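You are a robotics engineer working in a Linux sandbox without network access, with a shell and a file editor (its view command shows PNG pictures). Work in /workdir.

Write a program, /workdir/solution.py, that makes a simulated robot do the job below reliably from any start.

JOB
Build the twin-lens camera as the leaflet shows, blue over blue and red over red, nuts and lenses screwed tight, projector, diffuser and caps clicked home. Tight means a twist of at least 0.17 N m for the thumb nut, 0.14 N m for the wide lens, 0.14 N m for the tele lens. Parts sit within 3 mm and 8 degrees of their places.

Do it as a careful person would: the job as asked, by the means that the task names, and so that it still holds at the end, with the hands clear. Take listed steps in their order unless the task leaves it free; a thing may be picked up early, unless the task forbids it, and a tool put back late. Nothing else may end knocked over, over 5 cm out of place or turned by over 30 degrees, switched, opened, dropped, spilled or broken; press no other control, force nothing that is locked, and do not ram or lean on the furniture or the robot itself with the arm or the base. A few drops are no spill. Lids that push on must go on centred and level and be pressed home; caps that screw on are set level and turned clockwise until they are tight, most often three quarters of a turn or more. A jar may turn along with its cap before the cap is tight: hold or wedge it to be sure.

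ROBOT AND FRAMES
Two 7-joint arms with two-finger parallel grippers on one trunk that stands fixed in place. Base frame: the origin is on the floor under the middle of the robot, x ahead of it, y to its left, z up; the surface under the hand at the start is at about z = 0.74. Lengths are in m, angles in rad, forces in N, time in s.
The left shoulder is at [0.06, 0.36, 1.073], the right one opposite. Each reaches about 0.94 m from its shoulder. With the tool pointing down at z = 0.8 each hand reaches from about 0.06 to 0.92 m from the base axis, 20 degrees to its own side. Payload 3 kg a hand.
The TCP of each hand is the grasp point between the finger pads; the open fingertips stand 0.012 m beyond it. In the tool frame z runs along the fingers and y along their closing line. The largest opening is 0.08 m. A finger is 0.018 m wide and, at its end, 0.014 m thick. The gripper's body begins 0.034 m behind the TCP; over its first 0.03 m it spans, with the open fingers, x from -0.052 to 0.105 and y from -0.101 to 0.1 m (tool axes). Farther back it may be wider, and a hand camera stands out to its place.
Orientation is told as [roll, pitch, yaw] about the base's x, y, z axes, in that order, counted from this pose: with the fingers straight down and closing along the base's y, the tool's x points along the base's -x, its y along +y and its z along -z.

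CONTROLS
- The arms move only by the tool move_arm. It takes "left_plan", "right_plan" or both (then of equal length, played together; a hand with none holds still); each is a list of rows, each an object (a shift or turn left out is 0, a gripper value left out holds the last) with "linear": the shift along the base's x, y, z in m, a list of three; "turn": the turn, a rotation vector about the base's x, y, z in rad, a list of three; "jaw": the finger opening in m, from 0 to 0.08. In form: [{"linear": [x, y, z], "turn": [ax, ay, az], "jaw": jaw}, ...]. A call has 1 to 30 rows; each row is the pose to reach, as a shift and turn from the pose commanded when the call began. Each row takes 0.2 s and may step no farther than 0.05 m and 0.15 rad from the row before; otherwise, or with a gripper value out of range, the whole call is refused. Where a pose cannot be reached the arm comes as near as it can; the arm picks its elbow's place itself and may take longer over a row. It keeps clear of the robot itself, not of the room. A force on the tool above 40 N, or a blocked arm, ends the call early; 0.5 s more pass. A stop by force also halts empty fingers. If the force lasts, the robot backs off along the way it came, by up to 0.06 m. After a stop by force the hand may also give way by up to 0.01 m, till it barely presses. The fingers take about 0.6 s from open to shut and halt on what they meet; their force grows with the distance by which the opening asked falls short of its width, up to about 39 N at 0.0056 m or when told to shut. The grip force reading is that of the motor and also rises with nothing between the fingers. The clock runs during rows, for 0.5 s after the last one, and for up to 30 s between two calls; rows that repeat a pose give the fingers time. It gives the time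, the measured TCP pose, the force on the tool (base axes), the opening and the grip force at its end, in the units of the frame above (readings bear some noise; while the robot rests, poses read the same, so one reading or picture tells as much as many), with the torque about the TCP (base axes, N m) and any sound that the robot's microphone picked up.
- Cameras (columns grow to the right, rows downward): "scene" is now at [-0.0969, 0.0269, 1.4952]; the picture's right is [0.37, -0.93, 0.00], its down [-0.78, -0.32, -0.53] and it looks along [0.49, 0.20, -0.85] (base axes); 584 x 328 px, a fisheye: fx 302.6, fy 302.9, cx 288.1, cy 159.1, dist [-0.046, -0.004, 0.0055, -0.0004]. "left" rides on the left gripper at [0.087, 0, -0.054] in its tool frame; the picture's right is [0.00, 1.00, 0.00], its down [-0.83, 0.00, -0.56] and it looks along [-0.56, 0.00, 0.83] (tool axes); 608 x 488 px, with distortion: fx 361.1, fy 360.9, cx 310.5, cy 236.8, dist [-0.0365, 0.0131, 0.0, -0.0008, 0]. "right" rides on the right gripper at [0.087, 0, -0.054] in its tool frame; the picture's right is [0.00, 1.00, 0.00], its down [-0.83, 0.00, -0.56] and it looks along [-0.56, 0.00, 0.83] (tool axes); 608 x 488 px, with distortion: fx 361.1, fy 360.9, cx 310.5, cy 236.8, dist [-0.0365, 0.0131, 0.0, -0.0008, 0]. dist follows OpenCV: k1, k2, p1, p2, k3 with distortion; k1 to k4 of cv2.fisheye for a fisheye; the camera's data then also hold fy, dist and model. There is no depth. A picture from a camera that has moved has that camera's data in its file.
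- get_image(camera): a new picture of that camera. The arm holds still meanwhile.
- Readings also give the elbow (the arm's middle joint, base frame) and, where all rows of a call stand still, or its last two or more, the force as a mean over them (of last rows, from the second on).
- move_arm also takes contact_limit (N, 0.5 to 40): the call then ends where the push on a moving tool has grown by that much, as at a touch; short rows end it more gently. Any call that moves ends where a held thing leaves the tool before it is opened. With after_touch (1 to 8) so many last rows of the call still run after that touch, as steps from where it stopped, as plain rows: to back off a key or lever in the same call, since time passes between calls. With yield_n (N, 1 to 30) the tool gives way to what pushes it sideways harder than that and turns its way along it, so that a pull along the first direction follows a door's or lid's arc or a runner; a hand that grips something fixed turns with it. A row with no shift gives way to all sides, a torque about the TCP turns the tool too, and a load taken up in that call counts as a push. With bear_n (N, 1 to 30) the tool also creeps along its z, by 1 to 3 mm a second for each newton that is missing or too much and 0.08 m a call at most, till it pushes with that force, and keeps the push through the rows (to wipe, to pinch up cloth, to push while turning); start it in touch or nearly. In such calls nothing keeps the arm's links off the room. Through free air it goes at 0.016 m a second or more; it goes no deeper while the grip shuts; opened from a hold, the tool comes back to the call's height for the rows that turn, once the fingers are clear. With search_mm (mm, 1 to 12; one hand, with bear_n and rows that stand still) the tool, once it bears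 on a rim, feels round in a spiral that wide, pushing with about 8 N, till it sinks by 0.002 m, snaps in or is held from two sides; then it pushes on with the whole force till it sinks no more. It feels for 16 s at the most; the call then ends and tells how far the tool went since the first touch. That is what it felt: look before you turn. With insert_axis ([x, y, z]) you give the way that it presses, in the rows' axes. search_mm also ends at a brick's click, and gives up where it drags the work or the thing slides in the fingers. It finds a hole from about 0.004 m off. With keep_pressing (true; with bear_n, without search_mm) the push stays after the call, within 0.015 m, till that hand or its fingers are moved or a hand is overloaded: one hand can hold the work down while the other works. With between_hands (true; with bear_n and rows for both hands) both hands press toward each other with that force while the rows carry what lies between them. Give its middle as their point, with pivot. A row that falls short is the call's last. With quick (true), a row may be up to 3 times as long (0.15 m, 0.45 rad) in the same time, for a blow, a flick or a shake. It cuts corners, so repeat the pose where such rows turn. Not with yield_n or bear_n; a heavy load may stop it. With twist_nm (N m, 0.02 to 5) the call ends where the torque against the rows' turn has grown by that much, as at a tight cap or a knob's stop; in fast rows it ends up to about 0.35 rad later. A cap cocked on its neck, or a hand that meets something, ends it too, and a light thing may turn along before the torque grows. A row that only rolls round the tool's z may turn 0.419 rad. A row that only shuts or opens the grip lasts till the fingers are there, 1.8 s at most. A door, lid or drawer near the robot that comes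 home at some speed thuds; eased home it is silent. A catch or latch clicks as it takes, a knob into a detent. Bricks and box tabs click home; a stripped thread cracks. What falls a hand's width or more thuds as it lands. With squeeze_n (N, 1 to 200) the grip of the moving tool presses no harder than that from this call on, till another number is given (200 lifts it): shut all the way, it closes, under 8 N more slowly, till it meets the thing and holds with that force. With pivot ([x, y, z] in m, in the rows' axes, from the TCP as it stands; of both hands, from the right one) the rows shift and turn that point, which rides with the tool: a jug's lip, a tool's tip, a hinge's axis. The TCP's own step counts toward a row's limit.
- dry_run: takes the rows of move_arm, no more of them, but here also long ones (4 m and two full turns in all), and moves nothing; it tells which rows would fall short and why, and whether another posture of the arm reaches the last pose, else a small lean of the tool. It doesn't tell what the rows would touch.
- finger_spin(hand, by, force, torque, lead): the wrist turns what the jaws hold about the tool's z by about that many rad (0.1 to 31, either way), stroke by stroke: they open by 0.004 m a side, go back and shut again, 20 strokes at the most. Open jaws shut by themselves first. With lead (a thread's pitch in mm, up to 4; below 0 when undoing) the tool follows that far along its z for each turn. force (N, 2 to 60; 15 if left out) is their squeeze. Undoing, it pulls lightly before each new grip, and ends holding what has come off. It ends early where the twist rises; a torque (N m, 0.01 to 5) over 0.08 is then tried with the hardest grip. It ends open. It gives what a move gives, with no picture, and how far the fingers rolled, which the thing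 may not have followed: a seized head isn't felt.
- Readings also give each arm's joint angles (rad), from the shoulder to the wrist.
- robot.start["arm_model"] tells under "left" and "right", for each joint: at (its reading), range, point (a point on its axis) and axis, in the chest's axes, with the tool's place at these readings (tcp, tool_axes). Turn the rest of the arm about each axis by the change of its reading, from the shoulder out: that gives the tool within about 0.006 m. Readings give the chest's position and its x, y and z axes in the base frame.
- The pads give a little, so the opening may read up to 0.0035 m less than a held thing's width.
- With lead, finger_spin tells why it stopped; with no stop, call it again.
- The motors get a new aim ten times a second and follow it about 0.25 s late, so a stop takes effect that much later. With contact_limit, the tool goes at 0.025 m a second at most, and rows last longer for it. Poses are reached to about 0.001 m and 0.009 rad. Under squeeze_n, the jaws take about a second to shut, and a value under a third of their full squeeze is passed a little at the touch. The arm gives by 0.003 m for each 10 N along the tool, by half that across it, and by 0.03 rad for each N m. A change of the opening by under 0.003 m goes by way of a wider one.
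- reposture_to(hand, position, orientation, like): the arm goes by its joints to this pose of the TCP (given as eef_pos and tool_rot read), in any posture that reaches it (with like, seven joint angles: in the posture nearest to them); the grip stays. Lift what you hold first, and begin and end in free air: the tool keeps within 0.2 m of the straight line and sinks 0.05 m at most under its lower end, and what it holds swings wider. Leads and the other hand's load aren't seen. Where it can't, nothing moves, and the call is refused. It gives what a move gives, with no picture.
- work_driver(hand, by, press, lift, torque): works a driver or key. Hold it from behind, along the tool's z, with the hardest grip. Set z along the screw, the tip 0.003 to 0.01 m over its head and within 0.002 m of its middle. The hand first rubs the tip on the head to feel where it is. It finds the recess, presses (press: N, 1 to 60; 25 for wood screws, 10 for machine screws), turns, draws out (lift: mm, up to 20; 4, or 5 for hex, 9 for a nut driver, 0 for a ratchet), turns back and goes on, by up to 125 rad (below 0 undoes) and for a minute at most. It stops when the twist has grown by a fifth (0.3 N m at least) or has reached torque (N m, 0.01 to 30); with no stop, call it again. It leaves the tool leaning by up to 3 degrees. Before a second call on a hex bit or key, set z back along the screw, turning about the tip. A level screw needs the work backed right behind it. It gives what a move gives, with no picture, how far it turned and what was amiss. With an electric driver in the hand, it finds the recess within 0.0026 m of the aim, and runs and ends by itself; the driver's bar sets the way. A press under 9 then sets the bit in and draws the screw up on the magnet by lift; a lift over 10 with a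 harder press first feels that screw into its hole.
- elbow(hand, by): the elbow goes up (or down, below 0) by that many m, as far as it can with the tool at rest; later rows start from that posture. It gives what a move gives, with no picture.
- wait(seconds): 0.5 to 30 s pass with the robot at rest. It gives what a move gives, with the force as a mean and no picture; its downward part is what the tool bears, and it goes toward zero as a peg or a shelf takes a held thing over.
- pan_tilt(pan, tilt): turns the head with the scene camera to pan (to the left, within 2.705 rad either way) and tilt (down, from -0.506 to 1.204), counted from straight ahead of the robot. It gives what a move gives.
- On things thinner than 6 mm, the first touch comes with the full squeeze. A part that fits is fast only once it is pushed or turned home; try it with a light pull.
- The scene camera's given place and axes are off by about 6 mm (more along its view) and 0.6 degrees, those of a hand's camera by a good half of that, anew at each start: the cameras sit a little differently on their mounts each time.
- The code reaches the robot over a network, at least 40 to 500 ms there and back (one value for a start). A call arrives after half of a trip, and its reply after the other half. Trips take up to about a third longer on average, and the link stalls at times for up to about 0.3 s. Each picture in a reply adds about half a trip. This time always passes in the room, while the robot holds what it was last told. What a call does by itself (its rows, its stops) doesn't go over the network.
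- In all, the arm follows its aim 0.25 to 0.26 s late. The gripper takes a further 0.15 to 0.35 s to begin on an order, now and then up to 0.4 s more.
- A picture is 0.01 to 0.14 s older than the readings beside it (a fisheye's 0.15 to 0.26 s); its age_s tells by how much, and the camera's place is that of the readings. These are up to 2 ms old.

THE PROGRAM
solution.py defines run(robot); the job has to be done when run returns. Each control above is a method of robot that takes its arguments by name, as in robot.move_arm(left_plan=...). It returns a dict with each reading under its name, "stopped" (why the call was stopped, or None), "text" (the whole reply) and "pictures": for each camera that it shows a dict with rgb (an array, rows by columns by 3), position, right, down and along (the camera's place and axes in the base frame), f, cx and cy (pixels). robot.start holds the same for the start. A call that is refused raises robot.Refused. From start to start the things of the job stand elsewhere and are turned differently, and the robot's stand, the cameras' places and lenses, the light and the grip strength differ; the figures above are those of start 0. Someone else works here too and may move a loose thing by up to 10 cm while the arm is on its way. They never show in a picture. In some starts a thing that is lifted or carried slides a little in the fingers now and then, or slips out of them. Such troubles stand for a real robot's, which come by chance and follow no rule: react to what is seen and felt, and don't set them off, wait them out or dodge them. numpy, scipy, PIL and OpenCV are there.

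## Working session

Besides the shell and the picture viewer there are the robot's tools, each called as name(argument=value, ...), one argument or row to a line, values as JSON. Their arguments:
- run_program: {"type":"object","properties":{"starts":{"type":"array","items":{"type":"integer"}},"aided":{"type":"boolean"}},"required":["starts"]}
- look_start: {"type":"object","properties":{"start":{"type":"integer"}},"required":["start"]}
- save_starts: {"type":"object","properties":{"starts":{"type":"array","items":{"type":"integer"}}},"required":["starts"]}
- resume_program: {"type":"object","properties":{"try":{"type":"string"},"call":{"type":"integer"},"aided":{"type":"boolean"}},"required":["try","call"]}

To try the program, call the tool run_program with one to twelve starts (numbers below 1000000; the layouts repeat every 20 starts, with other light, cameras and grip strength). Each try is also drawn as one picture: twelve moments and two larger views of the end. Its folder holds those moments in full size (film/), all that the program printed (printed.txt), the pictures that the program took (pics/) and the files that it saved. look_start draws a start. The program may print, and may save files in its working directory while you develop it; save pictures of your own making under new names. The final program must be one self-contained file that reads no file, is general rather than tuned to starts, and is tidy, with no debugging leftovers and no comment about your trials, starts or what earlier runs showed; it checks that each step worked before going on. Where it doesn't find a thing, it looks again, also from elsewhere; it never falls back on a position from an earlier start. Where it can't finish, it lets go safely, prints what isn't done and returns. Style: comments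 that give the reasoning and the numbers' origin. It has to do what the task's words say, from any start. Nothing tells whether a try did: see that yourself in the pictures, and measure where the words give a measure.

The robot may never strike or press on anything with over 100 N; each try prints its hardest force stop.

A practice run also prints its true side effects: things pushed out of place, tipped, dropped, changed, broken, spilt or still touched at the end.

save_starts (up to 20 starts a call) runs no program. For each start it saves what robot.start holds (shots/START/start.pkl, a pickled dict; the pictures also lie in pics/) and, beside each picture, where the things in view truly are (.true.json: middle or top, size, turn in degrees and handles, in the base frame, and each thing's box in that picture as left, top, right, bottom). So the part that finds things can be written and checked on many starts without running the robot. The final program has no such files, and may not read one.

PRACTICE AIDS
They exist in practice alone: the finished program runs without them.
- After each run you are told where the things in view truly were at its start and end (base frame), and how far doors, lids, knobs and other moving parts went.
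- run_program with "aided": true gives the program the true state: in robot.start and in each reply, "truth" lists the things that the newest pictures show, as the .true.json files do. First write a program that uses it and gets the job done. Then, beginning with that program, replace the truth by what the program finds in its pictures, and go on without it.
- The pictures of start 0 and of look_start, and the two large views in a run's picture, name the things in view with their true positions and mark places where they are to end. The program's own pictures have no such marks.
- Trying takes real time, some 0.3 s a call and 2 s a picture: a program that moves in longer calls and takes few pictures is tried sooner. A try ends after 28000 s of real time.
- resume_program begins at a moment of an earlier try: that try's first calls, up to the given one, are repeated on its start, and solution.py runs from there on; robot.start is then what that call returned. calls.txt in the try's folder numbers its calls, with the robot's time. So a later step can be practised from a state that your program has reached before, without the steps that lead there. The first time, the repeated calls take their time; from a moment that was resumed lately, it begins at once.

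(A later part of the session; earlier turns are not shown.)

run_program(
  starts=[100,101,102,103,104,105,106,107,108,109],
  aided=true,
)

```text
start 100: the program ran to its end; ended at 18 s after 16 calls; force stops 0; side effects: none; picture: runs/006_start100/film.png
truly, at the start (base frame, m): camera base middle [0.451, 0.345, 0.771], turned -79.0 degrees; sensor board middle [0.389, 0.515, 0.747], turned 156.0 degrees; filter cell middle [0.673, 0.369, 0.747], turned 92.0 degrees; light baffle middle [0.473, 0.534, 0.751], turned -146.0 degrees; spacer middle [0.642, -0.172, 0.755], turned 45.0 degrees; sensor board middle [0.674, 0.262, 0.747], turned -57.0 degrees; light baffle middle [0.55, 0.546, 0.751], turned 112.0 degrees; spacer middle [0.499, 0.101, 0.755], turned 10.0 degrees; front plate middle [0.655, 0.513, 0.759], turned -88.0 degrees; thumb nut middle [0.548, 0.029, 0.747], turned -106.0 degrees; thumb nut middle [0.583, -0.062, 0.747], turned -129.0 degrees; dot projector middle [0.691, -0.233, 0.753], turned 89.0 degrees; diffuser middle [0.612, 0.235, 0.749], turned 86.0 degrees; wide lens middle [0.701, -0.045, 0.76], turned 91.0 degrees; lens cap middle [0.49, -0.211, 0.746], turned -66.0 degrees; tele lens middle [0.478, -0.009, 0.77], turned 12.0 degrees
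truly, at the end (base frame, m): camera base middle [0.451, 0.345, 0.771], turned -79.0 degrees; sensor board middle [0.389, 0.515, 0.747], turned 156.0 degrees; filter cell middle [0.673, 0.369, 0.747], turned 92.0 degrees; light baffle middle [0.473, 0.534, 0.751], turned -146.0 degrees; spacer middle [0.642, -0.172, 0.755], turned 45.0 degrees; sensor board middle [0.674, 0.262, 0.747], turned -57.0 degrees; filter cell middle [0.471, 0.603, 0.747], turned -113.0 degrees; light baffle middle [0.55, 0.546, 0.751], turned 112.0 degrees; spacer middle [0.499, 0.101, 0.755], turned 10.0 degrees; front plate middle [0.655, 0.513, 0.759], turned -88.0 degrees; thumb nut middle [0.548, 0.029, 0.747], turned -106.0 degrees; thumb nut middle [0.583, -0.062, 0.747], turned -129.0 degrees; dot projector middle [0.691, -0.233, 0.753], turned 89.0 degrees; diffuser middle [0.612, 0.235, 0.749], turned 86.0 degrees; wide lens middle [0.701, -0.045, 0.76], turned 91.0 degrees; lens cap middle [0.49, -0.211, 0.746], turned -66.0 degrees
[0.297, 0.019, 0.119, 2.185, 0.178, 1.353, 0.337] [0.065, -0.983, -0.063, 2.922, -0.056, 1.206, 0.049]

start 101: the program ran to its end; ended at 18 s after 16 calls; force stops 0; side effects: none; picture: runs/006_start101/film.png
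truly, at the start (base frame, m): camera base middle [0.57, 0.047, 0.771], turned -92.0 degrees; sensor board middle [0.484, 0.361, 0.747], turned 110.0 degrees; filter cell middle [0.541, 0.241, 0.747], turned 115.0 degrees; light baffle middle [0.406, 0.118, 0.751], turned -29.0 degrees; spacer middle [0.701, 0.043, 0.755], turned -13.0 degrees; sensor board middle [0.443, 0.44, 0.747], turned -153.0 degrees; filter cell middle [0.651, 0.083, 0.747], turned -154.0 degrees; light baffle middle [0.487, 0.108, 0.751], turned -102.0 degrees; spacer middle [0.692, -0.133, 0.755], turned -95.0 degrees; front plate middle [0.696, 0.358, 0.759], turned -77.0 degrees; thumb nut middle [0.374, -0.148, 0.747], turned -164.0 degrees; thumb nut middle [0.627, -0.103, 0.747], turned -30.0 degrees; dot projector middle [0.445, 0.049, 0.753], turned 57.0 degrees; diffuser middle [0.464, -0.101, 0.749], turned -105.0 degrees; wide lens middle [0.601, -0.18, 0.76], turned 128.0 degrees; lens cap middle [0.685, -0.283, 0.746], turned -79.0 degrees
truly, at the end (base frame, m): camera base middle [0.57, 0.047, 0.771], turned -92.0 degrees; sensor board middle [0.484, 0.361, 0.747], turned 110.0 degrees; filter cell middle [0.541, 0.241, 0.747], turned 115.0 degrees; light baffle middle [0.406, 0.118, 0.751], turned -29.0 degrees; spacer middle [0.701, 0.043, 0.755], turned -13.0 degrees; sensor board middle [0.443, 0.44, 0.747], turned -153.0 degrees; filter cell middle [0.651, 0.083, 0.747], turned -154.0 degrees; light baffle middle [0.487, 0.108, 0.751], turned -102.0 degrees; spacer middle [0.692, -0.133, 0.755], turned -95.0 degrees; front plate middle [0.696, 0.358, 0.759], turned -77.0 degrees; thumb nut middle [0.374, -0.148, 0.747], turned -164.0 degrees; thumb nut middle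 [0.627, -0.103, 0.747], turned -30.0 degrees; dot projector middle [0.445, 0.049, 0.753], turned 57.0 degrees; diffuser middle [0.464, -0.101, 0.749], turned -105.0 degrees; wide lens middle [0.601, -0.18, 0.76], turned 128.0 degrees; lens cap middle [0.685, -0.283, 0.746], turned -79.0 degrees
[0.297, 0.03, 0.122, 2.175, 0.176, 1.358, 0.344] [0.052, -0.981, -0.052, 2.909, -0.045, 1.215, 0.035]

start 102: the program ran to its end; ended at 24 s after 16 calls; force stops 0; side effects: none; picture: runs/006_start102/film.png
truly, at the start (base frame, m): camera base middle [0.484, 0.246, 0.771], turned -105.0 degrees; sensor board middle [0.443, 0.43, 0.747], turned 73.0 degrees; filter cell middle [0.599, 0.23, 0.747], turned 171.0 degrees; light baffle middle [0.336, 0.528, 0.751], turned 57.0 degrees; sensor board middle [0.412, 0.071, 0.747], turned 9.0 degrees; filter cell middle [0.467, 0.547, 0.747], turned 57.0 degrees; light baffle middle [0.506, 0.63, 0.751], turned -47.0 degrees; spacer middle [0.654, 0.106, 0.755], turned 145.0 degrees; front plate middle [0.614, 0.527, 0.759], turned -71.0 degrees; thumb nut middle [0.655, 0.215, 0.747], turned -151.0 degrees; thumb nut middle [0.498, 0.053, 0.747], turned 60.0 degrees; dot projector middle [0.385, -0.051, 0.753], turned -178.0 degrees; diffuser middle [0.664, -0.052, 0.749], turned 13.0 degrees; wide lens middle [0.498, -0.111, 0.76], turned 101.0 degrees; lens cap middle [0.322, -0.098, 0.746], turned 119.0 degrees; tele lens middle [0.349, 0.065, 0.77], turned -7.0 degrees
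truly, at the end (base frame, m): camera base middle [0.484, 0.246, 0.771], turned -105.0 degrees; sensor board middle [0.443, 0.43, 0.747], turned 73.0 degrees; filter cell middle [0.599, 0.23, 0.747], turned 171.0 degrees; light baffle middle [0.336, 0.528, 0.751], turned 57.0 degrees; spacer middle [0.465, -0.205, 0.755], turned 1.0 degrees; sensor board middle [0.412, 0.071, 0.747], turned 9.0 degrees; filter cell middle [0.467, 0.547, 0.747], turned 57.0 degrees; light baffle middle [0.506, 0.63, 0.751], turned -47.0 degrees; spacer middle [0.654, 0.106, 0.755], turned 145.0 degrees; front plate middle [0.614, 0.527, 0.759], turned -71.0 degrees; thumb nut middle [0.655, 0.215, 0.747], turned -151.0 degrees; thumb nut middle [0.498, 0.053, 0.747], turned 60.0 degrees; dot projector middle [0.385, -0.051, 0.753], turned -178.0 degrees; diffuser middle [0.664, -0.052, 0.749], turned 13.0 degrees; wide lens middle [0.498, -0.111, 0.76], turned 101.0 degrees; lens cap middle [0.322, -0.098, 0.746], turned 119.0 degrees
[0.3, 0.014, 0.113, 2.194, 0.18, 1.347, 0.339] [0.047, -0.97, -0.038, 2.909, -0.035, 1.21, 0.038]

start 103: the program ran to its end; ended at 23 s after 16 calls; force stops 0; side effects: none; picture: runs/006_start103/film.png
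truly, at the start (base frame, m): camera base middle [0.595, 0.089, 0.771], turned -86.0 degrees; sensor board middle [0.444, 0.315, 0.747], turned -51.0 degrees; filter cell middle [0.545, 0.325, 0.747], turned -168.0 degrees; light baffle middle [0.445, 0.127, 0.751], turned 73.0 degrees; spacer middle [0.497, 0.048, 0.755], turned -146.0 degrees; sensor board middle [0.495, -0.018, 0.747], turned -79.0 degrees; filter cell middle [0.504, 0.336, 0.747], turned -69.0 degrees; light baffle middle [0.551, 0.395, 0.751], turned -67.0 degrees; spacer middle [0.754, -0.149, 0.755], turned -162.0 degrees; front plate middle [0.656, 0.335, 0.759], turned -84.0 degrees; thumb nut middle [0.515, -0.335, 0.747], turned -165.0 degrees; thumb nut middle [0.642, -0.066, 0.747], turned 121.0 degrees; dot projector middle [0.581, -0.377, 0.753], turned -16.0 degrees; diffuser middle [0.653, -0.121, 0.749], turned 164.0 degrees; wide lens middle [0.802, -0.315, 0.76], turned 61.0 degrees; lens cap middle [0.523, -0.158, 0.746], turned 171.0 degrees
truly, at the end (base frame, m): camera base middle [0.595, 0.089, 0.771], turned -86.0 degrees; sensor board middle [0.444, 0.315, 0.747], turned -51.0 degrees; filter cell middle [0.545, 0.325, 0.747], turned -168.0 degrees; light baffle middle [0.445, 0.127, 0.751], turned 73.0 degrees; spacer middle [0.497, 0.048, 0.755], turned -146.0 degrees; sensor board middle [0.495, -0.018, 0.747], turned -79.0 degrees; filter cell middle [0.504, 0.336, 0.747], turned -69.0 degrees; light baffle middle [0.551, 0.395, 0.751], turned -67.0 degrees; spacer middle [0.754, -0.149, 0.755], turned -162.0 degrees; front plate middle [0.656, 0.335, 0.759], turned -84.0 degrees; thumb nut middle [0.515, -0.335, 0.747], turned -165.0 degrees; thumb nut middle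 [0.642, -0.066, 0.747], turned 121.0 degrees; dot projector middle [0.581, -0.377, 0.753], turned -16.0 degrees; diffuser middle [0.653, -0.121, 0.749], turned 164.0 degrees; wide lens middle [0.802, -0.315, 0.76], turned 61.0 degrees; lens cap middle [0.523, -0.158, 0.746], turned 171.0 degrees
[0.459, 0.037, -0.042, 2.164, 0.182, 1.361, 0.337] [0.005, -0.963, -0.002, 2.908, 0.002, 1.197, 0.0]

start 104: the program ran to its end; ended at 23 s after 16 calls; force stops 0; side effects: none; picture: runs/006_start104/film.png
truly, at the start (base frame, m): camera base middle [0.545, 0.241, 0.771], turned -88.0 degrees; sensor board middle [0.378, 0.169, 0.747], turned 50.0 degrees; filter cell middle [0.692, 0.386, 0.747], turned -10.0 degrees; light baffle middle [0.401, 0.467, 0.751], turned 80.0 degrees; spacer middle [0.685, 0.119, 0.755], turned 92.0 degrees; sensor board middle [0.473, 0.673, 0.747], turned 81.0 degrees; filter cell middle [0.685, 0.25, 0.747], turned -127.0 degrees; light baffle middle [0.407, 0.347, 0.751], turned 36.0 degrees; spacer middle [0.531, -0.076, 0.755], turned 63.0 degrees; front plate middle [0.579, 0.527, 0.759], turned -101.0 degrees; thumb nut middle [0.577, 0.092, 0.747], turned 111.0 degrees; thumb nut middle [0.399, -0.068, 0.747], turned 46.0 degrees; dot projector middle [0.476, 0.12, 0.753], turned 3.0 degrees; diffuser middle [0.576, -0.212, 0.749], turned 8.0 degrees; wide lens middle [0.614, -0.287, 0.76], turned -166.0 degrees; lens cap middle [0.458, -0.02, 0.746], turned 0.0 degrees
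truly, at the end (base frame, m): camera base middle [0.545, 0.241, 0.771], turned -88.0 degrees; sensor board middle [0.378, 0.169, 0.747], turned 50.0 degrees; filter cell middle [0.692, 0.386, 0.747], turned -10.0 degrees; light baffle middle [0.401, 0.467, 0.751], turned 80.0 degrees; spacer middle [0.685, 0.119, 0.755], turned 92.0 degrees; sensor board middle [0.473, 0.673, 0.747], turned 81.0 degrees; filter cell middle [0.685, 0.25, 0.747], turned -127.0 degrees; light baffle middle [0.407, 0.347, 0.751], turned 36.0 degrees; spacer middle [0.531, -0.076, 0.755], turned 63.0 degrees; front plate middle [0.579, 0.527, 0.759], turned -101.0 degrees; thumb nut middle [0.577, 0.092, 0.747], turned 111.0 degrees; thumb nut middle [0.399, -0.068, 0.747], turned 46.0 degrees; dot projector middle [0.476, 0.12, 0.753], turned 3.0 degrees; diffuser middle [0.576, -0.212, 0.749], turned 8.0 degrees; wide lens middle [0.614, -0.287, 0.76], turned -166.0 degrees; lens cap middle [0.458, -0.02, 0.746], turned 0.0 degrees
[0.3, 0.016, 0.119, 2.19, 0.187, 1.353, 0.342] [0.168, -0.972, -0.154, 2.906, -0.138, 1.206, 0.131]

start 105: the program ran to its end; ended at 20 s after 16 calls; force stops 0; side effects: none; picture: runs/006_start105/film.png
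truly, at the start (base frame, m): camera base middle [0.533, 0.24, 0.771], turned -172.0 degrees; sensor board middle [0.628, 0.372, 0.747], turned -64.0 degrees; filter cell middle [0.453, 0.48, 0.747], turned 35.0 degrees; light baffle middle [0.447, 0.381, 0.751], turned -33.0 degrees; spacer middle [0.573, 0.043, 0.755], turned -165.0 degrees; sensor board middle [0.592, 0.119, 0.747], turned -105.0 degrees; filter cell middle [0.512, 0.631, 0.747], turned -33.0 degrees; light baffle middle [0.54, 0.565, 0.751], turned -65.0 degrees; spacer middle [0.618, -0.173, 0.755], turned 72.0 degrees; front plate middle [0.64, 0.535, 0.759], turned -73.0 degrees; thumb nut middle [0.43, 0.053, 0.747], turned 6.0 degrees; thumb nut middle [0.484, -0.118, 0.747], turned -37.0 degrees; dot projector middle [0.631, 0.042, 0.753], turned -142.0 degrees; diffuser middle [0.452, -0.166, 0.749], turned -22.0 degrees; wide lens middle [0.553, 0.37, 0.76], turned -84.0 degrees; lens cap middle [0.689, 0.033, 0.746], turned 5.0 degrees
truly, at the end (base frame, m): camera base middle [0.533, 0.24, 0.771], turned -172.0 degrees; sensor board middle [0.628, 0.372, 0.747], turned -64.0 degrees; filter cell middle [0.453, 0.48, 0.747], turned 35.0 degrees; light baffle middle [0.447, 0.381, 0.751], turned -33.0 degrees; spacer middle [0.573, 0.043, 0.755], turned -165.0 degrees; sensor board middle [0.592, 0.119, 0.747], turned -105.0 degrees; filter cell middle [0.512, 0.631, 0.747], turned -33.0 degrees; light baffle middle [0.54, 0.565, 0.751], turned -65.0 degrees; spacer middle [0.618, -0.173, 0.755], turned 72.0 degrees; front plate middle [0.64, 0.535, 0.759], turned -73.0 degrees; thumb nut middle [0.43, 0.053, 0.747], turned 6.0 degrees; thumb nut middle [0.484, -0.118, 0.747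], turned -37.0 degrees; dot projector middle [0.631, 0.042, 0.753], turned -142.0 degrees; diffuser middle [0.452, -0.166, 0.749], turned -22.0 degrees; wide lens middle [0.553, 0.37, 0.76], turned -84.0 degrees; lens cap middle [0.689, 0.033, 0.746], turned 5.0 degrees
[0.209, 0.028, 0.202, 2.178, 0.176, 1.351, 0.342] [0.042, -0.972, -0.038, 2.911, -0.033, 1.206, 0.037]

start 106: the program ran to its end; ended at 17 s after 16 calls; force stops 0; side effects: none; picture: runs/006_start106/film.png
truly, at the start (base frame, m): camera base middle [0.602, 0.13, 0.771], turned -95.0 degrees; sensor board middle [0.435, 0.285, 0.747], turned -72.0 degrees; filter cell middle [0.489, 0.502, 0.747], turned 70.0 degrees; light baffle middle [0.367, 0.285, 0.751], turned 87.0 degrees; spacer middle [0.476, -0.141, 0.755], turned 133.0 degrees; sensor board middle [0.721, 0.071, 0.747], turned -14.0 degrees; filter cell middle [0.526, 0.237, 0.747], turned 99.0 degrees; light baffle middle [0.5, 0.318, 0.751], turned 44.0 degrees; spacer middle [0.482, 0.116, 0.755], turned 91.0 degrees; front plate middle [0.579, 0.409, 0.759], turned -87.0 degrees; thumb nut middle [0.408, 0.006, 0.747], turned 159.0 degrees; thumb nut middle [0.593, -0.081, 0.747], turned 155.0 degrees; dot projector middle [0.401, 0.177, 0.753], turned -2.0 degrees; diffuser middle [0.392, -0.212, 0.749], turned -82.0 degrees; wide lens middle [0.734, -0.222, 0.76], turned 150.0 degrees; lens cap middle [0.581, -0.175, 0.746], turned -57.0 degrees
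truly, at the end (base frame, m): camera base middle [0.602, 0.13, 0.771], turned -95.0 degrees; sensor board middle [0.435, 0.285, 0.747], turned -72.0 degrees; light baffle middle [0.367, 0.285, 0.751], turned 87.0 degrees; spacer middle [0.476, -0.141, 0.755], turned 133.0 degrees; sensor board middle [0.721, 0.071, 0.747], turned -14.0 degrees; filter cell middle [0.526, 0.237, 0.747], turned 99.0 degrees; light baffle middle [0.5, 0.318, 0.751], turned 44.0 degrees; spacer middle [0.482, 0.116, 0.755], turned 91.0 degrees; front plate middle [0.579, 0.409, 0.759], turned -87.0 degrees; thumb nut middle [0.408, 0.006, 0.747], turned 159.0 degrees; thumb nut middle [0.593, -0.081, 0.747], turned 155.0 degrees; dot projector middle [0.401, 0.177, 0.753], turned -2.0 degrees; diffuser middle [0.392, -0.212, 0.749], turned -82.0 degrees; wide lens middle [0.734, -0.222, 0.76], turned 150.0 degrees; lens cap middle [0.581, -0.175, 0.746], turned -57.0 degrees; tele lens middle [0.469, -0.256, 0.77], turned 144.0 degrees
[0.318, 0.024, 0.098, 2.171, 0.176, 1.365, 0.344] [0.068, -0.981, -0.066, 2.92, -0.059, 1.201, 0.051]

start 107: the program ran to its end; ended at 17 s after 16 calls; force stops 0; side effects: none; picture: runs/006_start107/film.png
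truly, at the start (base frame, m): camera base middle [0.562, 0.229, 0.771], turned 1.0 degrees; sensor board middle [0.403, 0.056, 0.747], turned -107.0 degrees; light baffle middle [0.461, 0.353, 0.751], turned 10.0 degrees; spacer middle [0.501, -0.092, 0.755], turned 146.0 degrees; sensor board middle [0.612, 0.111, 0.747], turned -55.0 degrees; filter cell middle [0.425, 0.431, 0.747], turned 160.0 degrees; light baffle middle [0.384, 0.36, 0.751], turned -130.0 degrees; spacer middle [0.536, 0.423, 0.755], turned -26.0 degrees; front plate middle [0.619, 0.467, 0.759], turned -85.0 degrees; thumb nut middle [0.512, 0.102, 0.747], turned -104.0 degrees; thumb nut middle [0.325, -0.162, 0.747], turned 128.0 degrees; dot projector middle [0.653, -0.196, 0.753], turned 65.0 degrees; diffuser middle [0.336, 0.002, 0.749], turned 178.0 degrees; wide lens middle [0.424, -0.076, 0.76], turned -161.0 degrees; lens cap middle [0.389, 0.18, 0.746], turned 138.0 degrees; tele lens middle [0.424, -0.217, 0.77], turned -46.0 degrees
truly, at the end (base frame, m): camera base middle [0.562, 0.229, 0.771], turned 1.0 degrees; sensor board middle [0.403, 0.056, 0.747], turned -107.0 degrees; filter cell middle [0.408, 0.616, 0.747], turned 142.0 degrees; light baffle middle [0.461, 0.353, 0.751], turned 10.0 degrees; spacer middle [0.501, -0.092, 0.755], turned 146.0 degrees; sensor board middle [0.612, 0.111, 0.747], turned -55.0 degrees; filter cell middle [0.425, 0.431, 0.747], turned 160.0 degrees; light baffle middle [0.384, 0.36, 0.751], turned -130.0 degrees; spacer middle [0.536, 0.423, 0.755], turned -26.0 degrees; front plate middle [0.619, 0.467, 0.759], turned -85.0 degrees; thumb nut middle [0.512, 0.102, 0.747], turned -104.0 degrees; thumb nut middle [0.325, -0.162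, 0.747], turned 128.0 degrees; dot projector middle [0.653, -0.196, 0.753], turned 65.0 degrees; diffuser middle [0.336, 0.002, 0.749], turned 178.0 degrees; wide lens middle [0.424, -0.076, 0.76], turned -161.0 degrees; lens cap middle [0.389, 0.18, 0.746], turned 138.0 degrees
[0.312, 0.026, 0.105, 2.178, 0.182, 1.36, 0.344] [0.056, -0.972, -0.054, 2.915, -0.049, 1.201, 0.045]

start 108: the program ran to its end; ended at 25 s after 16 calls; force stops 0; side effects: none; picture: runs/006_start108/film.png
truly, at the start (base frame, m): camera base middle [0.545, 0.045, 0.771], turned -97.0 degrees; sensor board middle [0.406, 0.291, 0.747], turned 108.0 degrees; light baffle middle [0.755, 0.434, 0.751], turned 60.0 degrees; spacer middle [0.442, -0.1, 0.755], turned -56.0 degrees; sensor board middle [0.496, 0.206, 0.747], turned 22.0 degrees; filter cell middle [0.524, 0.339, 0.747], turned 165.0 degrees; light baffle middle [0.652, 0.177, 0.751], turned -148.0 degrees; spacer middle [0.717, -0.328, 0.755], turned 2.0 degrees; front plate middle [0.621, 0.377, 0.759], turned -83.0 degrees; thumb nut middle [0.764, -0.277, 0.747], turned -167.0 degrees; thumb nut middle [0.69, 0.075, 0.747], turned 100.0 degrees; dot projector middle [0.631, -0.025, 0.753], turned 76.0 degrees; diffuser middle [0.413, -0.25, 0.749], turned -3.0 degrees; wide lens middle [0.668, -0.184, 0.76], turned 78.0 degrees; lens cap middle [0.524, -0.329, 0.746], turned 67.0 degrees; tele lens middle [0.372, 0.018, 0.77], turned -121.0 degrees
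truly, at the end (base frame, m): camera base middle [0.545, 0.045, 0.771], turned -97.0 degrees; sensor board middle [0.406, 0.291, 0.747], turned 108.0 degrees; filter cell middle [0.438, 0.144, 0.747], turned -54.0 degrees; light baffle middle [0.755, 0.434, 0.751], turned 60.0 degrees; spacer middle [0.442, -0.1, 0.755], turned -56.0 degrees; sensor board middle [0.496, 0.206, 0.747], turned 22.0 degrees; filter cell middle [0.524, 0.339, 0.747], turned 165.0 degrees; light baffle middle [0.652, 0.177, 0.751], turned -148.0 degrees; spacer middle [0.717, -0.328, 0.755], turned 2.0 degrees; front plate middle [0.621, 0.377, 0.759], turned -83.0 degrees; thumb nut middle [0.764, -0.277, 0.747], turned -167.0 degrees; thumb nut middle [0.69, 0.075, 0.747], turned 100.0 degrees; dot projector middle [0.631, -0.025, 0.753], turned 76.0 degrees; diffuser middle [0.413, -0.25, 0.749], turned -3.0 degrees; wide lens middle [0.668, -0.184, 0.76], turned 78.0 degrees; lens cap middle [0.524, -0.329, 0.746], turned 67.0 degrees
[0.3, 0.024, 0.12, 2.182, 0.182, 1.354, 0.342] [0.021, -0.951, -0.019, 2.911, -0.017, 1.189, 0.012]

start 109: the program ran to its end; ended at 20 s after 16 calls; force stops 0; side effects: none; picture: runs/006_start109/film.png
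truly, at the start (base frame, m): camera base middle [0.492, -0.064, 0.771], turned -75.0 degrees; sensor board middle [0.391, 0.121, 0.747], turned -148.0 degrees; filter cell middle [0.736, 0.277, 0.747], turned 78.0 degrees; light baffle middle [0.4, 0.463, 0.751], turned 140.0 degrees; spacer middle [0.558, 0.196, 0.755], turned -59.0 degrees; sensor board middle [0.488, 0.34, 0.747], turned 173.0 degrees; filter cell middle [0.539, 0.241, 0.747], turned -82.0 degrees; light baffle middle [0.394, 0.253, 0.751], turned 25.0 degrees; spacer middle [0.524, -0.223, 0.755], turned -169.0 degrees; front plate middle [0.609, 0.361, 0.759], turned -83.0 degrees; thumb nut middle [0.462, -0.332, 0.747], turned 174.0 degrees; thumb nut middle [0.653, -0.192, 0.747], turned 2.0 degrees; dot projector middle [0.679, -0.027, 0.753], turned -96.0 degrees; diffuser middle [0.442, -0.247, 0.749], turned -58.0 degrees; wide lens middle [0.55, 0.114, 0.76], turned -13.0 degrees; lens cap middle [0.583, -0.254, 0.746], turned -87.0 degrees
truly, at the end (base frame, m): camera base middle [0.492, -0.064, 0.771], turned -75.0 degrees; sensor board middle [0.391, 0.121, 0.747], turned -148.0 degrees; filter cell middle [0.736, 0.277, 0.747], turned 78.0 degrees; light baffle middle [0.4, 0.463, 0.751], turned 140.0 degrees; spacer middle [0.558, 0.196, 0.755], turned -59.0 degrees; sensor board middle [0.488, 0.34, 0.747], turned 173.0 degrees; filter cell middle [0.539, 0.241, 0.747], turned -82.0 degrees; light baffle middle [0.394, 0.253, 0.751], turned 25.0 degrees; spacer middle [0.524, -0.223, 0.755], turned -169.0 degrees; front plate middle [0.609, 0.361, 0.759], turned -83.0 degrees; thumb nut middle [0.462, -0.332, 0.747], turned 174.0 degrees; thumb nut middle [0.653, -0.192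, 0.747], turned 2.0 degrees; dot projector middle [0.679, -0.027, 0.753], turned -96.0 degrees; diffuser middle [0.442, -0.247, 0.749], turned -58.0 degrees; wide lens middle [0.55, 0.114, 0.76], turned -13.0 degrees; lens cap middle [0.583, -0.254, 0.746], turned -87.0 degrees
[0.436, 0.026, -0.023, 2.182, 0.176, 1.356, 0.335] [-0.002, -0.981, 0.009, 2.911, 0.009, 1.211, 0.002]
```

run_program(
  starts=[110,111,112,113,114,115,116,117,118,119],
  aided=true,
)

```text
start 110: the program ran to its end; ended at 25 s after 16 calls; force stops 0; side effects: none; picture: runs/007_start110/film.png
truly, at the start (base frame, m): camera base middle [0.665, 0.17, 0.771], turned -90.0 degrees; sensor board middle [0.769, 0.268, 0.747], turned 89.0 degrees; filter cell middle [0.756, 0.168, 0.747], turned -123.0 degrees; light baffle middle [0.55, 0.167, 0.751], turned 67.0 degrees; spacer middle [0.81, 0.2, 0.755], turned 54.0 degrees; sensor board middle [0.506, 0.529, 0.747], turned -60.0 degrees; filter cell middle [0.569, 0.296, 0.747], turned 3.0 degrees; light baffle middle [0.792, 0.507, 0.751], turned 50.0 degrees; spacer middle [0.671, -0.011, 0.755], turned -55.0 degrees; front plate middle [0.679, 0.425, 0.759], turned -76.0 degrees; thumb nut middle [0.771, -0.06, 0.747], turned -39.0 degrees; thumb nut middle [0.77, 0.089, 0.747], turned 127.0 degrees; dot projector middle [0.599, 0.021, 0.753], turned 8.0 degrees; diffuser middle [0.794, -0.192, 0.749], turned 24.0 degrees; wide lens middle [0.535, -0.128, 0.76], turned 95.0 degrees; lens cap middle [0.483, 0.173, 0.746], turned -8.0 degrees
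truly, at the end (base frame, m): camera base middle [0.665, 0.17, 0.771], turned -90.0 degrees; filter cell middle [0.756, 0.168, 0.747], turned -123.0 degrees; light baffle middle [0.55, 0.167, 0.751], turned 67.0 degrees; spacer middle [0.81, 0.2, 0.755], turned 54.0 degrees; sensor board middle [0.506, 0.529, 0.747], turned -60.0 degrees; filter cell middle [0.569, 0.296, 0.747], turned 3.0 degrees; light baffle middle [0.792, 0.507, 0.751], turned 50.0 degrees; spacer middle [0.671, -0.011, 0.755], turned -55.0 degrees; front plate middle [0.679, 0.425, 0.759], turned -76.0 degrees; thumb nut middle [0.77, 0.089, 0.747], turned 127.0 degrees; dot projector middle [0.599, 0.021, 0.753], turned 8.0 degrees; diffuser middle [0.794, -0.192, 0.749], turned 24.0 degrees; wide lens middle [0.535, -0.128, 0.76], turned 95.0 degrees; lens cap middle [0.483, 0.173, 0.746], turned -8.0 degrees; tele lens middle [0.699, -0.129, 0.77], turned -173.0 degrees; lens cap middle [0.753, 0.022, 0.746], turned -54.0 degrees
[0.278, 0.024, 0.138, 2.18, 0.176, 1.356, 0.34] [0.096, -0.984, -0.084, 2.925, -0.077, 1.203, 0.075]

start 111: the program ran to its end; ended at 17 s after 16 calls; force stops 0; side effects: none; picture: runs/007_start111/film.png
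truly, at the start (base frame, m): camera base middle [0.457, 0.176, 0.771], turned 80.0 degrees; sensor board middle [0.359, 0.385, 0.747], turned -41.0 degrees; filter cell middle [0.407, 0.516, 0.747], turned -142.0 degrees; light baffle middle [0.444, 0.442, 0.751], turned 16.0 degrees; spacer middle [0.57, 0.195, 0.755], turned -10.0 degrees; sensor board middle [0.349, 0.154, 0.747], turned -73.0 degrees; filter cell middle [0.423, 0.391, 0.747], turned 2.0 degrees; light baffle middle [0.359, 0.313, 0.751], turned -159.0 degrees; spacer middle [0.595, 0.02, 0.755], turned 144.0 degrees; front plate middle [0.561, 0.433, 0.759], turned -87.0 degrees; thumb nut middle [0.553, 0.097, 0.747], turned -123.0 degrees; thumb nut middle [0.553, -0.188, 0.747], turned 111.0 degrees; dot projector middle [0.339, -0.277, 0.753], turned 170.0 degrees; diffuser middle [0.709, -0.241, 0.749], turned 167.0 degrees; wide lens middle [0.325, 0.017, 0.76], turned -58.0 degrees; lens cap middle [0.432, -0.03, 0.746], turned -101.0 degrees
truly, at the end (base frame, m): camera base middle [0.457, 0.176, 0.771], turned 80.0 degrees; sensor board middle [0.359, 0.385, 0.747], turned -41.0 degrees; filter cell middle [0.407, 0.516, 0.747], turned -142.0 degrees; light baffle middle [0.444, 0.442, 0.751], turned 16.0 degrees; spacer middle [0.57, 0.195, 0.755], turned -10.0 degrees; sensor board middle [0.349, 0.154, 0.747], turned -73.0 degrees; filter cell middle [0.423, 0.391, 0.747], turned 2.0 degrees; light baffle middle [0.359, 0.313, 0.751], turned -159.0 degrees; spacer middle [0.595, 0.02, 0.755], turned 144.0 degrees; front plate middle [0.561, 0.433, 0.759], turned -87.0 degrees; thumb nut middle [0.553, 0.097, 0.747], turned -123.0 degrees; thumb nut middle [0.553, -0.188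, 0.747], turned 111.0 degrees; dot projector middle [0.339, -0.277, 0.753], turned 170.0 degrees; diffuser middle [0.709, -0.241, 0.749], turned 167.0 degrees; wide lens middle [0.325, 0.017, 0.76], turned -58.0 degrees; lens cap middle [0.432, -0.03, 0.746], turned -101.0 degrees
[0.351, 0.021, 0.068, 2.18, 0.178, 1.354, 0.344] [0.073, -0.97, -0.066, 2.909, -0.061, 1.201, 0.054]

start 112: the program ran to its end; ended at 19 s after 16 calls; force stops 0; side effects: none; picture: runs/007_start112/film.png
truly, at the start (base frame, m): camera base middle [0.41, 0.07, 0.771], turned -103.0 degrees; sensor board middle [0.646, 0.105, 0.747], turned 158.0 degrees; filter cell middle [0.583, 0.183, 0.747], turned -171.0 degrees; light baffle middle [0.664, 0.353, 0.751], turned -158.0 degrees; spacer middle [0.565, 0.057, 0.755], turned -22.0 degrees; sensor board middle [0.47, 0.265, 0.747], turned -120.0 degrees; filter cell middle [0.518, 0.202, 0.747], turned 171.0 degrees; light baffle middle [0.474, 0.456, 0.751], turned 137.0 degrees; spacer middle [0.395, -0.109, 0.755], turned 123.0 degrees; front plate middle [0.579, 0.351, 0.759], turned -81.0 degrees; thumb nut middle [0.479, -0.316, 0.747], turned -66.0 degrees; thumb nut middle [0.391, -0.383, 0.747], turned 71.0 degrees; dot projector middle [0.68, -0.302, 0.753], turned 99.0 degrees; diffuser middle [0.642, 0.014, 0.749], turned -176.0 degrees; wide lens middle [0.568, -0.162, 0.76], turned -99.0 degrees; lens cap middle [0.481, -0.195, 0.746], turned -25.0 degrees
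truly, at the end (base frame, m): camera base middle [0.41, 0.07, 0.771], turned -103.0 degrees; sensor board middle [0.646, 0.105, 0.747], turned 158.0 degrees; filter cell middle [0.583, 0.183, 0.747], turned -171.0 degrees; light baffle middle [0.664, 0.353, 0.751], turned -158.0 degrees; spacer middle [0.565, 0.057, 0.755], turned -22.0 degrees; sensor board middle [0.47, 0.265, 0.747], turned -120.0 degrees; filter cell middle [0.518, 0.202, 0.747], turned 171.0 degrees; light baffle middle [0.474, 0.456, 0.751], turned 137.0 degrees; spacer middle [0.395, -0.109, 0.755], turned 123.0 degrees; front plate middle [0.579, 0.351, 0.759], turned -81.0 degrees; thumb nut middle [0.479, -0.316, 0.747], turned -66.0 degrees; thumb nut middle [0.391, -0.383, 0.747], turned 71.0 degrees; dot projector middle [0.68, -0.302, 0.753], turned 99.0 degrees; diffuser middle [0.642, 0.014, 0.749], turned -176.0 degrees; wide lens middle [0.568, -0.162, 0.76], turned -99.0 degrees; lens cap middle [0.481, -0.195, 0.746], turned -25.0 degrees
[0.506, 0.014, -0.098, 2.187, 0.18, 1.36, 0.332] [0.017, -0.993, -0.016, 2.918, -0.012, 1.218, 0.009]

start 113: the program ran to its end; ended at 17 s after 16 calls; force stops 0; side effects: none; picture: runs/007_start113/film.png
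truly, at the start (base frame, m): camera base middle [0.476, 0.178, 0.771], turned -89.0 degrees; sensor board middle [0.319, 0.337, 0.747], turned 104.0 degrees; light baffle middle [0.392, 0.245, 0.751], turned 67.0 degrees; spacer middle [0.637, 0.054, 0.755], turned -108.0 degrees; sensor board middle [0.587, 0.229, 0.747], turned -70.0 degrees; light baffle middle [0.43, 0.592, 0.751], turned -50.0 degrees; spacer middle [0.604, -0.218, 0.755], turned 133.0 degrees; front plate middle [0.586, 0.464, 0.759], turned -76.0 degrees; thumb nut middle [0.535, -0.007, 0.747], turned 129.0 degrees; thumb nut middle [0.281, -0.03, 0.747], turned -160.0 degrees; dot projector middle [0.421, -0.142, 0.753], turned -82.0 degrees; diffuser middle [0.477, -0.254, 0.749], turned -161.0 degrees; wide lens middle [0.307, 0.212, 0.76], turned 3.0 degrees; lens cap middle [0.342, 0.123, 0.746], turned 52.0 degrees; tele lens middle [0.544, -0.294, 0.77], turned -121.0 degrees; lens cap middle [0.525, -0.067, 0.746], turned -74.0 degrees
truly, at the end (base frame, m): camera base middle [0.476, 0.178, 0.771], turned -89.0 degrees; sensor board middle [0.319, 0.337, 0.747], turned 104.0 degrees; filter cell middle [0.376, 0.414, 0.747], turned 129.0 degrees; light baffle middle [0.392, 0.245, 0.751], turned 67.0 degrees; spacer middle [0.637, 0.054, 0.755], turned -108.0 degrees; sensor board middle [0.587, 0.229, 0.747], turned -70.0 degrees; filter cell middle [0.44, 0.358, 0.747], turned 75.0 degrees; light baffle middle [0.43, 0.592, 0.751], turned -50.0 degrees; spacer middle [0.604, -0.218, 0.755], turned 133.0 degrees; front plate middle [0.586, 0.464, 0.759], turned -76.0 degrees; thumb nut middle [0.535, -0.007, 0.747], turned 129.0 degrees; thumb nut middle [0.281, -0.03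, 0.747], turned -160.0 degrees; dot projector middle [0.421, -0.142, 0.753], turned -82.0 degrees; diffuser middle [0.477, -0.254, 0.749], turned -161.0 degrees; wide lens middle [0.307, 0.212, 0.76], turned 3.0 degrees; lens cap middle [0.342, 0.123, 0.746], turned 52.0 degrees
[0.321, 0.017, 0.099, 2.189, 0.183, 1.351, 0.34] [0.021, -0.963, -0.012, 2.916, -0.007, 1.189, 0.016]

start 114: the program ran to its end; ended at 23 s after 16 calls; force stops 0; side effects: none; picture: runs/007_start114/film.png
truly, at the start (base frame, m): camera base middle [0.5, 0.179, 0.771], turned -172.0 degrees; sensor board middle [0.414, 0.597, 0.747], turned -153.0 degrees; filter cell middle [0.467, 0.272, 0.747], turned 166.0 degrees; light baffle middle [0.418, 0.343, 0.751], turned 150.0 degrees; spacer middle [0.7, 0.172, 0.755], turned 61.0 degrees; sensor board middle [0.702, 0.26, 0.747], turned -143.0 degrees; filter cell middle [0.559, 0.31, 0.747], turned 40.0 degrees; light baffle middle [0.611, 0.276, 0.751], turned 85.0 degrees; front plate middle [0.566, 0.515, 0.759], turned -66.0 degrees; thumb nut middle [0.613, -0.003, 0.747], turned -35.0 degrees; thumb nut middle [0.554, -0.157, 0.747], turned -53.0 degrees; dot projector middle [0.405, -0.156, 0.753], turned 77.0 degrees; diffuser middle [0.402, -0.007, 0.749], turned 28.0 degrees; wide lens middle [0.536, -0.065, 0.76], turned 144.0 degrees; lens cap middle [0.667, -0.207, 0.746], turned 139.0 degrees; tele lens middle [0.638, 0.079, 0.77], turned -68.0 degrees
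truly, at the end (base frame, m): camera base middle [0.5, 0.179, 0.771], turned -172.0 degrees; sensor board middle [0.414, 0.597, 0.747], turned -153.0 degrees; filter cell middle [0.467, 0.272, 0.747], turned 166.0 degrees; light baffle middle [0.418, 0.343, 0.751], turned 150.0 degrees; spacer middle [0.7, 0.172, 0.755], turned 61.0 degrees; sensor board middle [0.702, 0.26, 0.747], turned -143.0 degrees; filter cell middle [0.559, 0.31, 0.747], turned 40.0 degrees; light baffle middle [0.611, 0.276, 0.751], turned 85.0 degrees; spacer middle [0.447, 0.023, 0.755], turned -22.0 degrees; front plate middle [0.566, 0.515, 0.759], turned -66.0 degrees; thumb nut middle [0.613, -0.003, 0.747], turned -35.0 degrees; thumb nut middle [0.554, -0.157, 0.747], turned -53.0 degrees; dot projector middle [0.405, -0.156, 0.753], turned 77.0 degrees; diffuser middle [0.402, -0.007, 0.749], turned 28.0 degrees; wide lens middle [0.536, -0.065, 0.76], turned 144.0 degrees; lens cap middle [0.667, -0.207, 0.746], turned 139.0 degrees
[0.253, 0.028, 0.162, 2.175, 0.171, 1.358, 0.344] [0.049, -0.967, -0.04, 2.918, -0.037, 1.185, 0.042]

start 115: the program ran to its end; ended at 17 s after 16 calls; force stops 0; side effects: none; picture: runs/007_start115/film.png
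truly, at the start (base frame, m): camera base middle [0.515, 0.12, 0.771], turned -90.0 degrees; sensor board middle [0.423, 0.341, 0.747], turned -106.0 degrees; light baffle middle [0.368, 0.432, 0.751], turned -93.0 degrees; spacer middle [0.447, -0.13, 0.755], turned 25.0 degrees; sensor board middle [0.339, 0.339, 0.747], turned -7.0 degrees; filter cell middle [0.61, 0.267, 0.747], turned 110.0 degrees; light baffle middle [0.39, 0.249, 0.751], turned -117.0 degrees; spacer middle [0.492, -0.295, 0.755], turned 78.0 degrees; front plate middle [0.594, 0.414, 0.759], turned -119.0 degrees; thumb nut middle [0.519, -0.136, 0.747], turned -122.0 degrees; thumb nut middle [0.66, -0.084, 0.747], turned 145.0 degrees; dot projector middle [0.343, -0.174, 0.753], turned 129.0 degrees; diffuser middle [0.714, -0.232, 0.749], turned 150.0 degrees; wide lens middle [0.5, -0.079, 0.76], turned 5.0 degrees; lens cap middle [0.438, 0.146, 0.746], turned -85.0 degrees; tele lens middle [0.632, 0.152, 0.77], turned 107.0 degrees
truly, at the end (base frame, m): camera base middle [0.515, 0.12, 0.771], turned -90.0 degrees; sensor board middle [0.423, 0.341, 0.747], turned -106.0 degrees; filter cell middle [0.471, 0.403, 0.747], turned -131.0 degrees; light baffle middle [0.368, 0.432, 0.751], turned -93.0 degrees; spacer middle [0.447, -0.13, 0.755], turned 25.0 degrees; sensor board middle [0.339, 0.339, 0.747], turned -7.0 degrees; filter cell middle [0.61, 0.267, 0.747], turned 110.0 degrees; light baffle middle [0.39, 0.249, 0.751], turned -117.0 degrees; spacer middle [0.492, -0.295, 0.755], turned 78.0 degrees; front plate middle [0.594, 0.414, 0.759], turned -119.0 degrees; thumb nut middle [0.519, -0.136, 0.747], turned -122.0 degrees; thumb nut middle [0.66, -0.084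, 0.747], turned 145.0 degrees; dot projector middle [0.343, -0.174, 0.753], turned 129.0 degrees; diffuser middle [0.714, -0.232, 0.749], turned 150.0 degrees; wide lens middle [0.5, -0.079, 0.76], turned 5.0 degrees; lens cap middle [0.438, 0.146, 0.746], turned -85.0 degrees
[0.347, 0.03, 0.061, 2.176, 0.183, 1.36, 0.335] [0.023, -0.993, -0.037, 2.927, -0.028, 1.208, 0.014]

start 116: the program ran to its end; ended at 19 s after 16 calls; force stops 0; side effects: none; picture: runs/007_start116/film.png
truly, at the start (base frame, m): camera base middle [0.584, 0.017, 0.771], turned 28.0 degrees; sensor board middle [0.537, 0.494, 0.747], turned 121.0 degrees; light baffle middle [0.409, 0.223, 0.751], turned 80.0 degrees; spacer middle [0.724, -0.14, 0.755], turned 145.0 degrees; sensor board middle [0.417, 0.331, 0.747], turned -23.0 degrees; filter cell middle [0.609, 0.143, 0.747], turned 84.0 degrees; light baffle middle [0.421, 0.068, 0.751], turned -22.0 degrees; spacer middle [0.595, -0.371, 0.755], turned 144.0 degrees; front plate middle [0.586, 0.31, 0.759], turned -75.0 degrees; thumb nut middle [0.514, -0.114, 0.747], turned 96.0 degrees; thumb nut middle [0.643, -0.223, 0.747], turned 158.0 degrees; dot projector middle [0.447, -0.207, 0.753], turned 162.0 degrees; diffuser middle [0.58, -0.269, 0.749], turned 69.0 degrees; wide lens middle [0.585, -0.153, 0.76], turned -142.0 degrees; lens cap middle [0.375, -0.241, 0.746], turned 2.0 degrees; tele lens middle [0.723, -0.308, 0.77], turned 49.0 degrees
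truly, at the end (base frame, m): camera base middle [0.584, 0.017, 0.771], turned 28.0 degrees; sensor board middle [0.537, 0.494, 0.747], turned 121.0 degrees; filter cell middle [0.474, 0.23, 0.747], turned -6.0 degrees; light baffle middle [0.409, 0.223, 0.751], turned 80.0 degrees; sensor board middle [0.417, 0.331, 0.747], turned -23.0 degrees; filter cell middle [0.609, 0.143, 0.747], turned 84.0 degrees; light baffle middle [0.421, 0.068, 0.751], turned -22.0 degrees; spacer middle [0.595, -0.371, 0.755], turned 144.0 degrees; front plate middle [0.586, 0.31, 0.759], turned -75.0 degrees; thumb nut middle [0.514, -0.114, 0.747], turned 96.0 degrees; thumb nut middle [0.643, -0.223, 0.747], turned 158.0 degrees; dot projector middle [0.447, -0.207, 0.753], turned 162.0 degrees; diffuser middle [0.58, -0.269, 0.749], turned 69.0 degrees; wide lens middle [0.585, -0.153, 0.76], turned -142.0 degrees; lens cap middle [0.375, -0.241, 0.746], turned 2.0 degrees; tele lens middle [0.723, -0.308, 0.77], turned 49.0 degrees
[0.435, 0.023, -0.016, 2.19, 0.183, 1.347, 0.34] [-0.016, -0.969, 0.021, 2.908, 0.017, 1.201, -0.016]

start 117: the program ran to its end; ended at 21 s after 16 calls; force stops 0; side effects: none; picture: runs/007_start117/film.png
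truly, at the start (base frame, m): camera base middle [0.516, 0.207, 0.771], turned -96.0 degrees; sensor board middle [0.356, 0.518, 0.747], turned 54.0 degrees; filter cell middle [0.551, 0.362, 0.747], turned 7.0 degrees; light baffle middle [0.512, 0.42, 0.751], turned -5.0 degrees; spacer middle [0.448, -0.006, 0.755], turned 54.0 degrees; sensor board middle [0.505, 0.629, 0.747], turned -123.0 degrees; filter cell middle [0.604, 0.129, 0.747], turned -53.0 degrees; light baffle middle [0.676, 0.271, 0.751], turned -21.0 degrees; spacer middle [0.494, 0.354, 0.755], turned 145.0 degrees; front plate middle [0.656, 0.512, 0.759], turned -89.0 degrees; thumb nut middle [0.39, 0.098, 0.747], turned 34.0 degrees; thumb nut middle [0.653, 0.135, 0.747], turned -144.0 degrees; dot projector middle [0.422, 0.183, 0.753], turned 102.0 degrees; diffuser middle [0.437, -0.09, 0.749], turned -89.0 degrees; wide lens middle [0.511, -0.184, 0.76], turned 27.0 degrees; lens cap middle [0.389, 0.306, 0.746], turned 150.0 degrees
truly, at the end (base frame, m): camera base middle [0.516, 0.207, 0.771], turned -96.0 degrees; sensor board middle [0.356, 0.518, 0.747], turned 54.0 degrees; filter cell middle [0.551, 0.362, 0.747], turned 7.0 degrees; light baffle middle [0.512, 0.42, 0.751], turned -5.0 degrees; spacer middle [0.448, -0.006, 0.755], turned 54.0 degrees; sensor board middle [0.505, 0.629, 0.747], turned -123.0 degrees; filter cell middle [0.604, 0.129, 0.747], turned -53.0 degrees; light baffle middle [0.676, 0.271, 0.751], turned -21.0 degrees; spacer middle [0.494, 0.354, 0.755], turned 145.0 degrees; front plate middle [0.656, 0.512, 0.759], turned -89.0 degrees; thumb nut middle [0.39, 0.098, 0.747], turned 34.0 degrees; thumb nut middle [0.653, 0.135, 0.747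], turned -144.0 degrees; dot projector middle [0.422, 0.183, 0.753], turned 102.0 degrees; diffuser middle [0.437, -0.09, 0.749], turned -89.0 degrees; wide lens middle [0.511, -0.184, 0.76], turned 27.0 degrees; lens cap middle [0.389, 0.306, 0.746], turned 150.0 degrees
[0.304, 0.031, 0.108, 2.176, 0.178, 1.356, 0.335] [0.077, -0.979, -0.079, 2.913, -0.07, 1.21, 0.059]

start 118: the program ran to its end; ended at 16 s after 16 calls; force stops 0; side effects: none; picture: runs/007_start118/film.png
truly, at the start (base frame, m): camera base middle [0.539, 0.203, 0.771], turned -94.0 degrees; sensor board middle [0.384, 0.341, 0.747], turned 41.0 degrees; filter cell middle [0.442, 0.286, 0.747], turned 167.0 degrees; light baffle middle [0.483, 0.415, 0.751], turned 138.0 degrees; spacer middle [0.581, 0.029, 0.755], turned 154.0 degrees; sensor board middle [0.367, 0.145, 0.747], turned 134.0 degrees; filter cell middle [0.647, 0.296, 0.747], turned -17.0 degrees; light baffle middle [0.409, 0.478, 0.751], turned -75.0 degrees; spacer middle [0.702, 0.176, 0.755], turned -136.0 degrees; front plate middle [0.596, 0.532, 0.759], turned -115.0 degrees; thumb nut middle [0.441, 0.116, 0.747], turned -1.0 degrees; thumb nut middle [0.607, -0.042, 0.747], turned -27.0 degrees; dot projector middle [0.494, -0.119, 0.753], turned -67.0 degrees; diffuser middle [0.457, 0.232, 0.749], turned -66.0 degrees; wide lens middle [0.661, 0.122, 0.76], turned -178.0 degrees; lens cap middle [0.336, 0.054, 0.746], turned 124.0 degrees
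truly, at the end (base frame, m): camera base middle [0.539, 0.203, 0.771], turned -94.0 degrees; sensor board middle [0.384, 0.341, 0.747], turned 41.0 degrees; filter cell middle [0.442, 0.286, 0.747], turned 167.0 degrees; light baffle middle [0.483, 0.415, 0.751], turned 138.0 degrees; spacer middle [0.581, 0.029, 0.755], turned 154.0 degrees; sensor board middle [0.367, 0.145, 0.747], turned 134.0 degrees; filter cell middle [0.647, 0.296, 0.747], turned -17.0 degrees; light baffle middle [0.409, 0.478, 0.751], turned -75.0 degrees; spacer middle [0.702, 0.176, 0.755], turned -136.0 degrees; front plate middle [0.596, 0.532, 0.759], turned -115.0 degrees; thumb nut middle [0.441, 0.116, 0.747], turned -1.0 degrees; thumb nut middle [0.607, -0.042, 0.747], turned -27.0 degrees; dot projector middle [0.494, -0.119, 0.753], turned -67.0 degrees; diffuser middle [0.457, 0.232, 0.749], turned -66.0 degrees; wide lens middle [0.661, 0.122, 0.76], turned -178.0 degrees; lens cap middle [0.336, 0.054, 0.746], turned 124.0 degrees
[0.305, 0.017, 0.108, 2.187, 0.178, 1.354, 0.34] [0.054, -0.965, -0.052, 2.902, -0.045, 1.208, 0.045]

start 119: the program ran to its end; ended at 20 s after 16 calls; force stops 0; side effects: none; picture: runs/007_start119/film.png
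truly, at the start (base frame, m): camera base middle [0.668, 0.202, 0.771], turned -174.0 degrees; sensor board middle [0.493, 0.341, 0.747], turned 61.0 degrees; filter cell middle [0.582, 0.298, 0.747], turned -174.0 degrees; light baffle middle [0.528, 0.604, 0.751], turned -120.0 degrees; spacer middle [0.627, -0.16, 0.755], turned -126.0 degrees; sensor board middle [0.586, 0.096, 0.747], turned 114.0 degrees; light baffle middle [0.571, 0.428, 0.751], turned 118.0 degrees; spacer middle [0.629, 0.003, 0.755], turned -166.0 degrees; front plate middle [0.705, 0.385, 0.759], turned -96.0 degrees; thumb nut middle [0.735, -0.104, 0.747], turned 171.0 degrees; thumb nut middle [0.545, -0.144, 0.747], turned -39.0 degrees; dot projector middle [0.617, 0.04, 0.753], turned 92.0 degrees; diffuser middle [0.683, 0.069, 0.749], turned 42.0 degrees; wide lens middle [0.45, 0.19, 0.76], turned 163.0 degrees; lens cap middle [0.486, -0.175, 0.746], turned 85.0 degrees; tele lens middle [0.793, -0.153, 0.77], turned 109.0 degrees
truly, at the end (base frame, m): camera base middle [0.668, 0.202, 0.771], turned -174.0 degrees; sensor board middle [0.493, 0.341, 0.747], turned 61.0 degrees; light baffle middle [0.528, 0.604, 0.751], turned -120.0 degrees; spacer middle [0.627, -0.16, 0.755], turned -126.0 degrees; sensor board middle [0.586, 0.096, 0.747], turned 114.0 degrees; filter cell middle [0.428, 0.471, 0.747], turned -57.0 degrees; light baffle middle [0.571, 0.428, 0.751], turned 118.0 degrees; spacer middle [0.629, 0.003, 0.755], turned -166.0 degrees; front plate middle [0.705, 0.385, 0.759], turned -96.0 degrees; thumb nut middle [0.735, -0.104, 0.747], turned 171.0 degrees; thumb nut middle [0.545, -0.144, 0.747], turned -39.0 degrees; dot projector middle [0.617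, 0.04, 0.753], turned 92.0 degrees; diffuser middle [0.683, 0.069, 0.749], turned 42.0 degrees; wide lens middle [0.45, 0.19, 0.76], turned 163.0 degrees; lens cap middle [0.486, -0.175, 0.746], turned 85.0 degrees; tele lens middle [0.793, -0.153, 0.77], turned 109.0 degrees
[0.284, 0.033, 0.129, 2.171, 0.182, 1.354, 0.335] [0.047, -0.976, -0.044, 2.915, -0.04, 1.204, 0.038]
```

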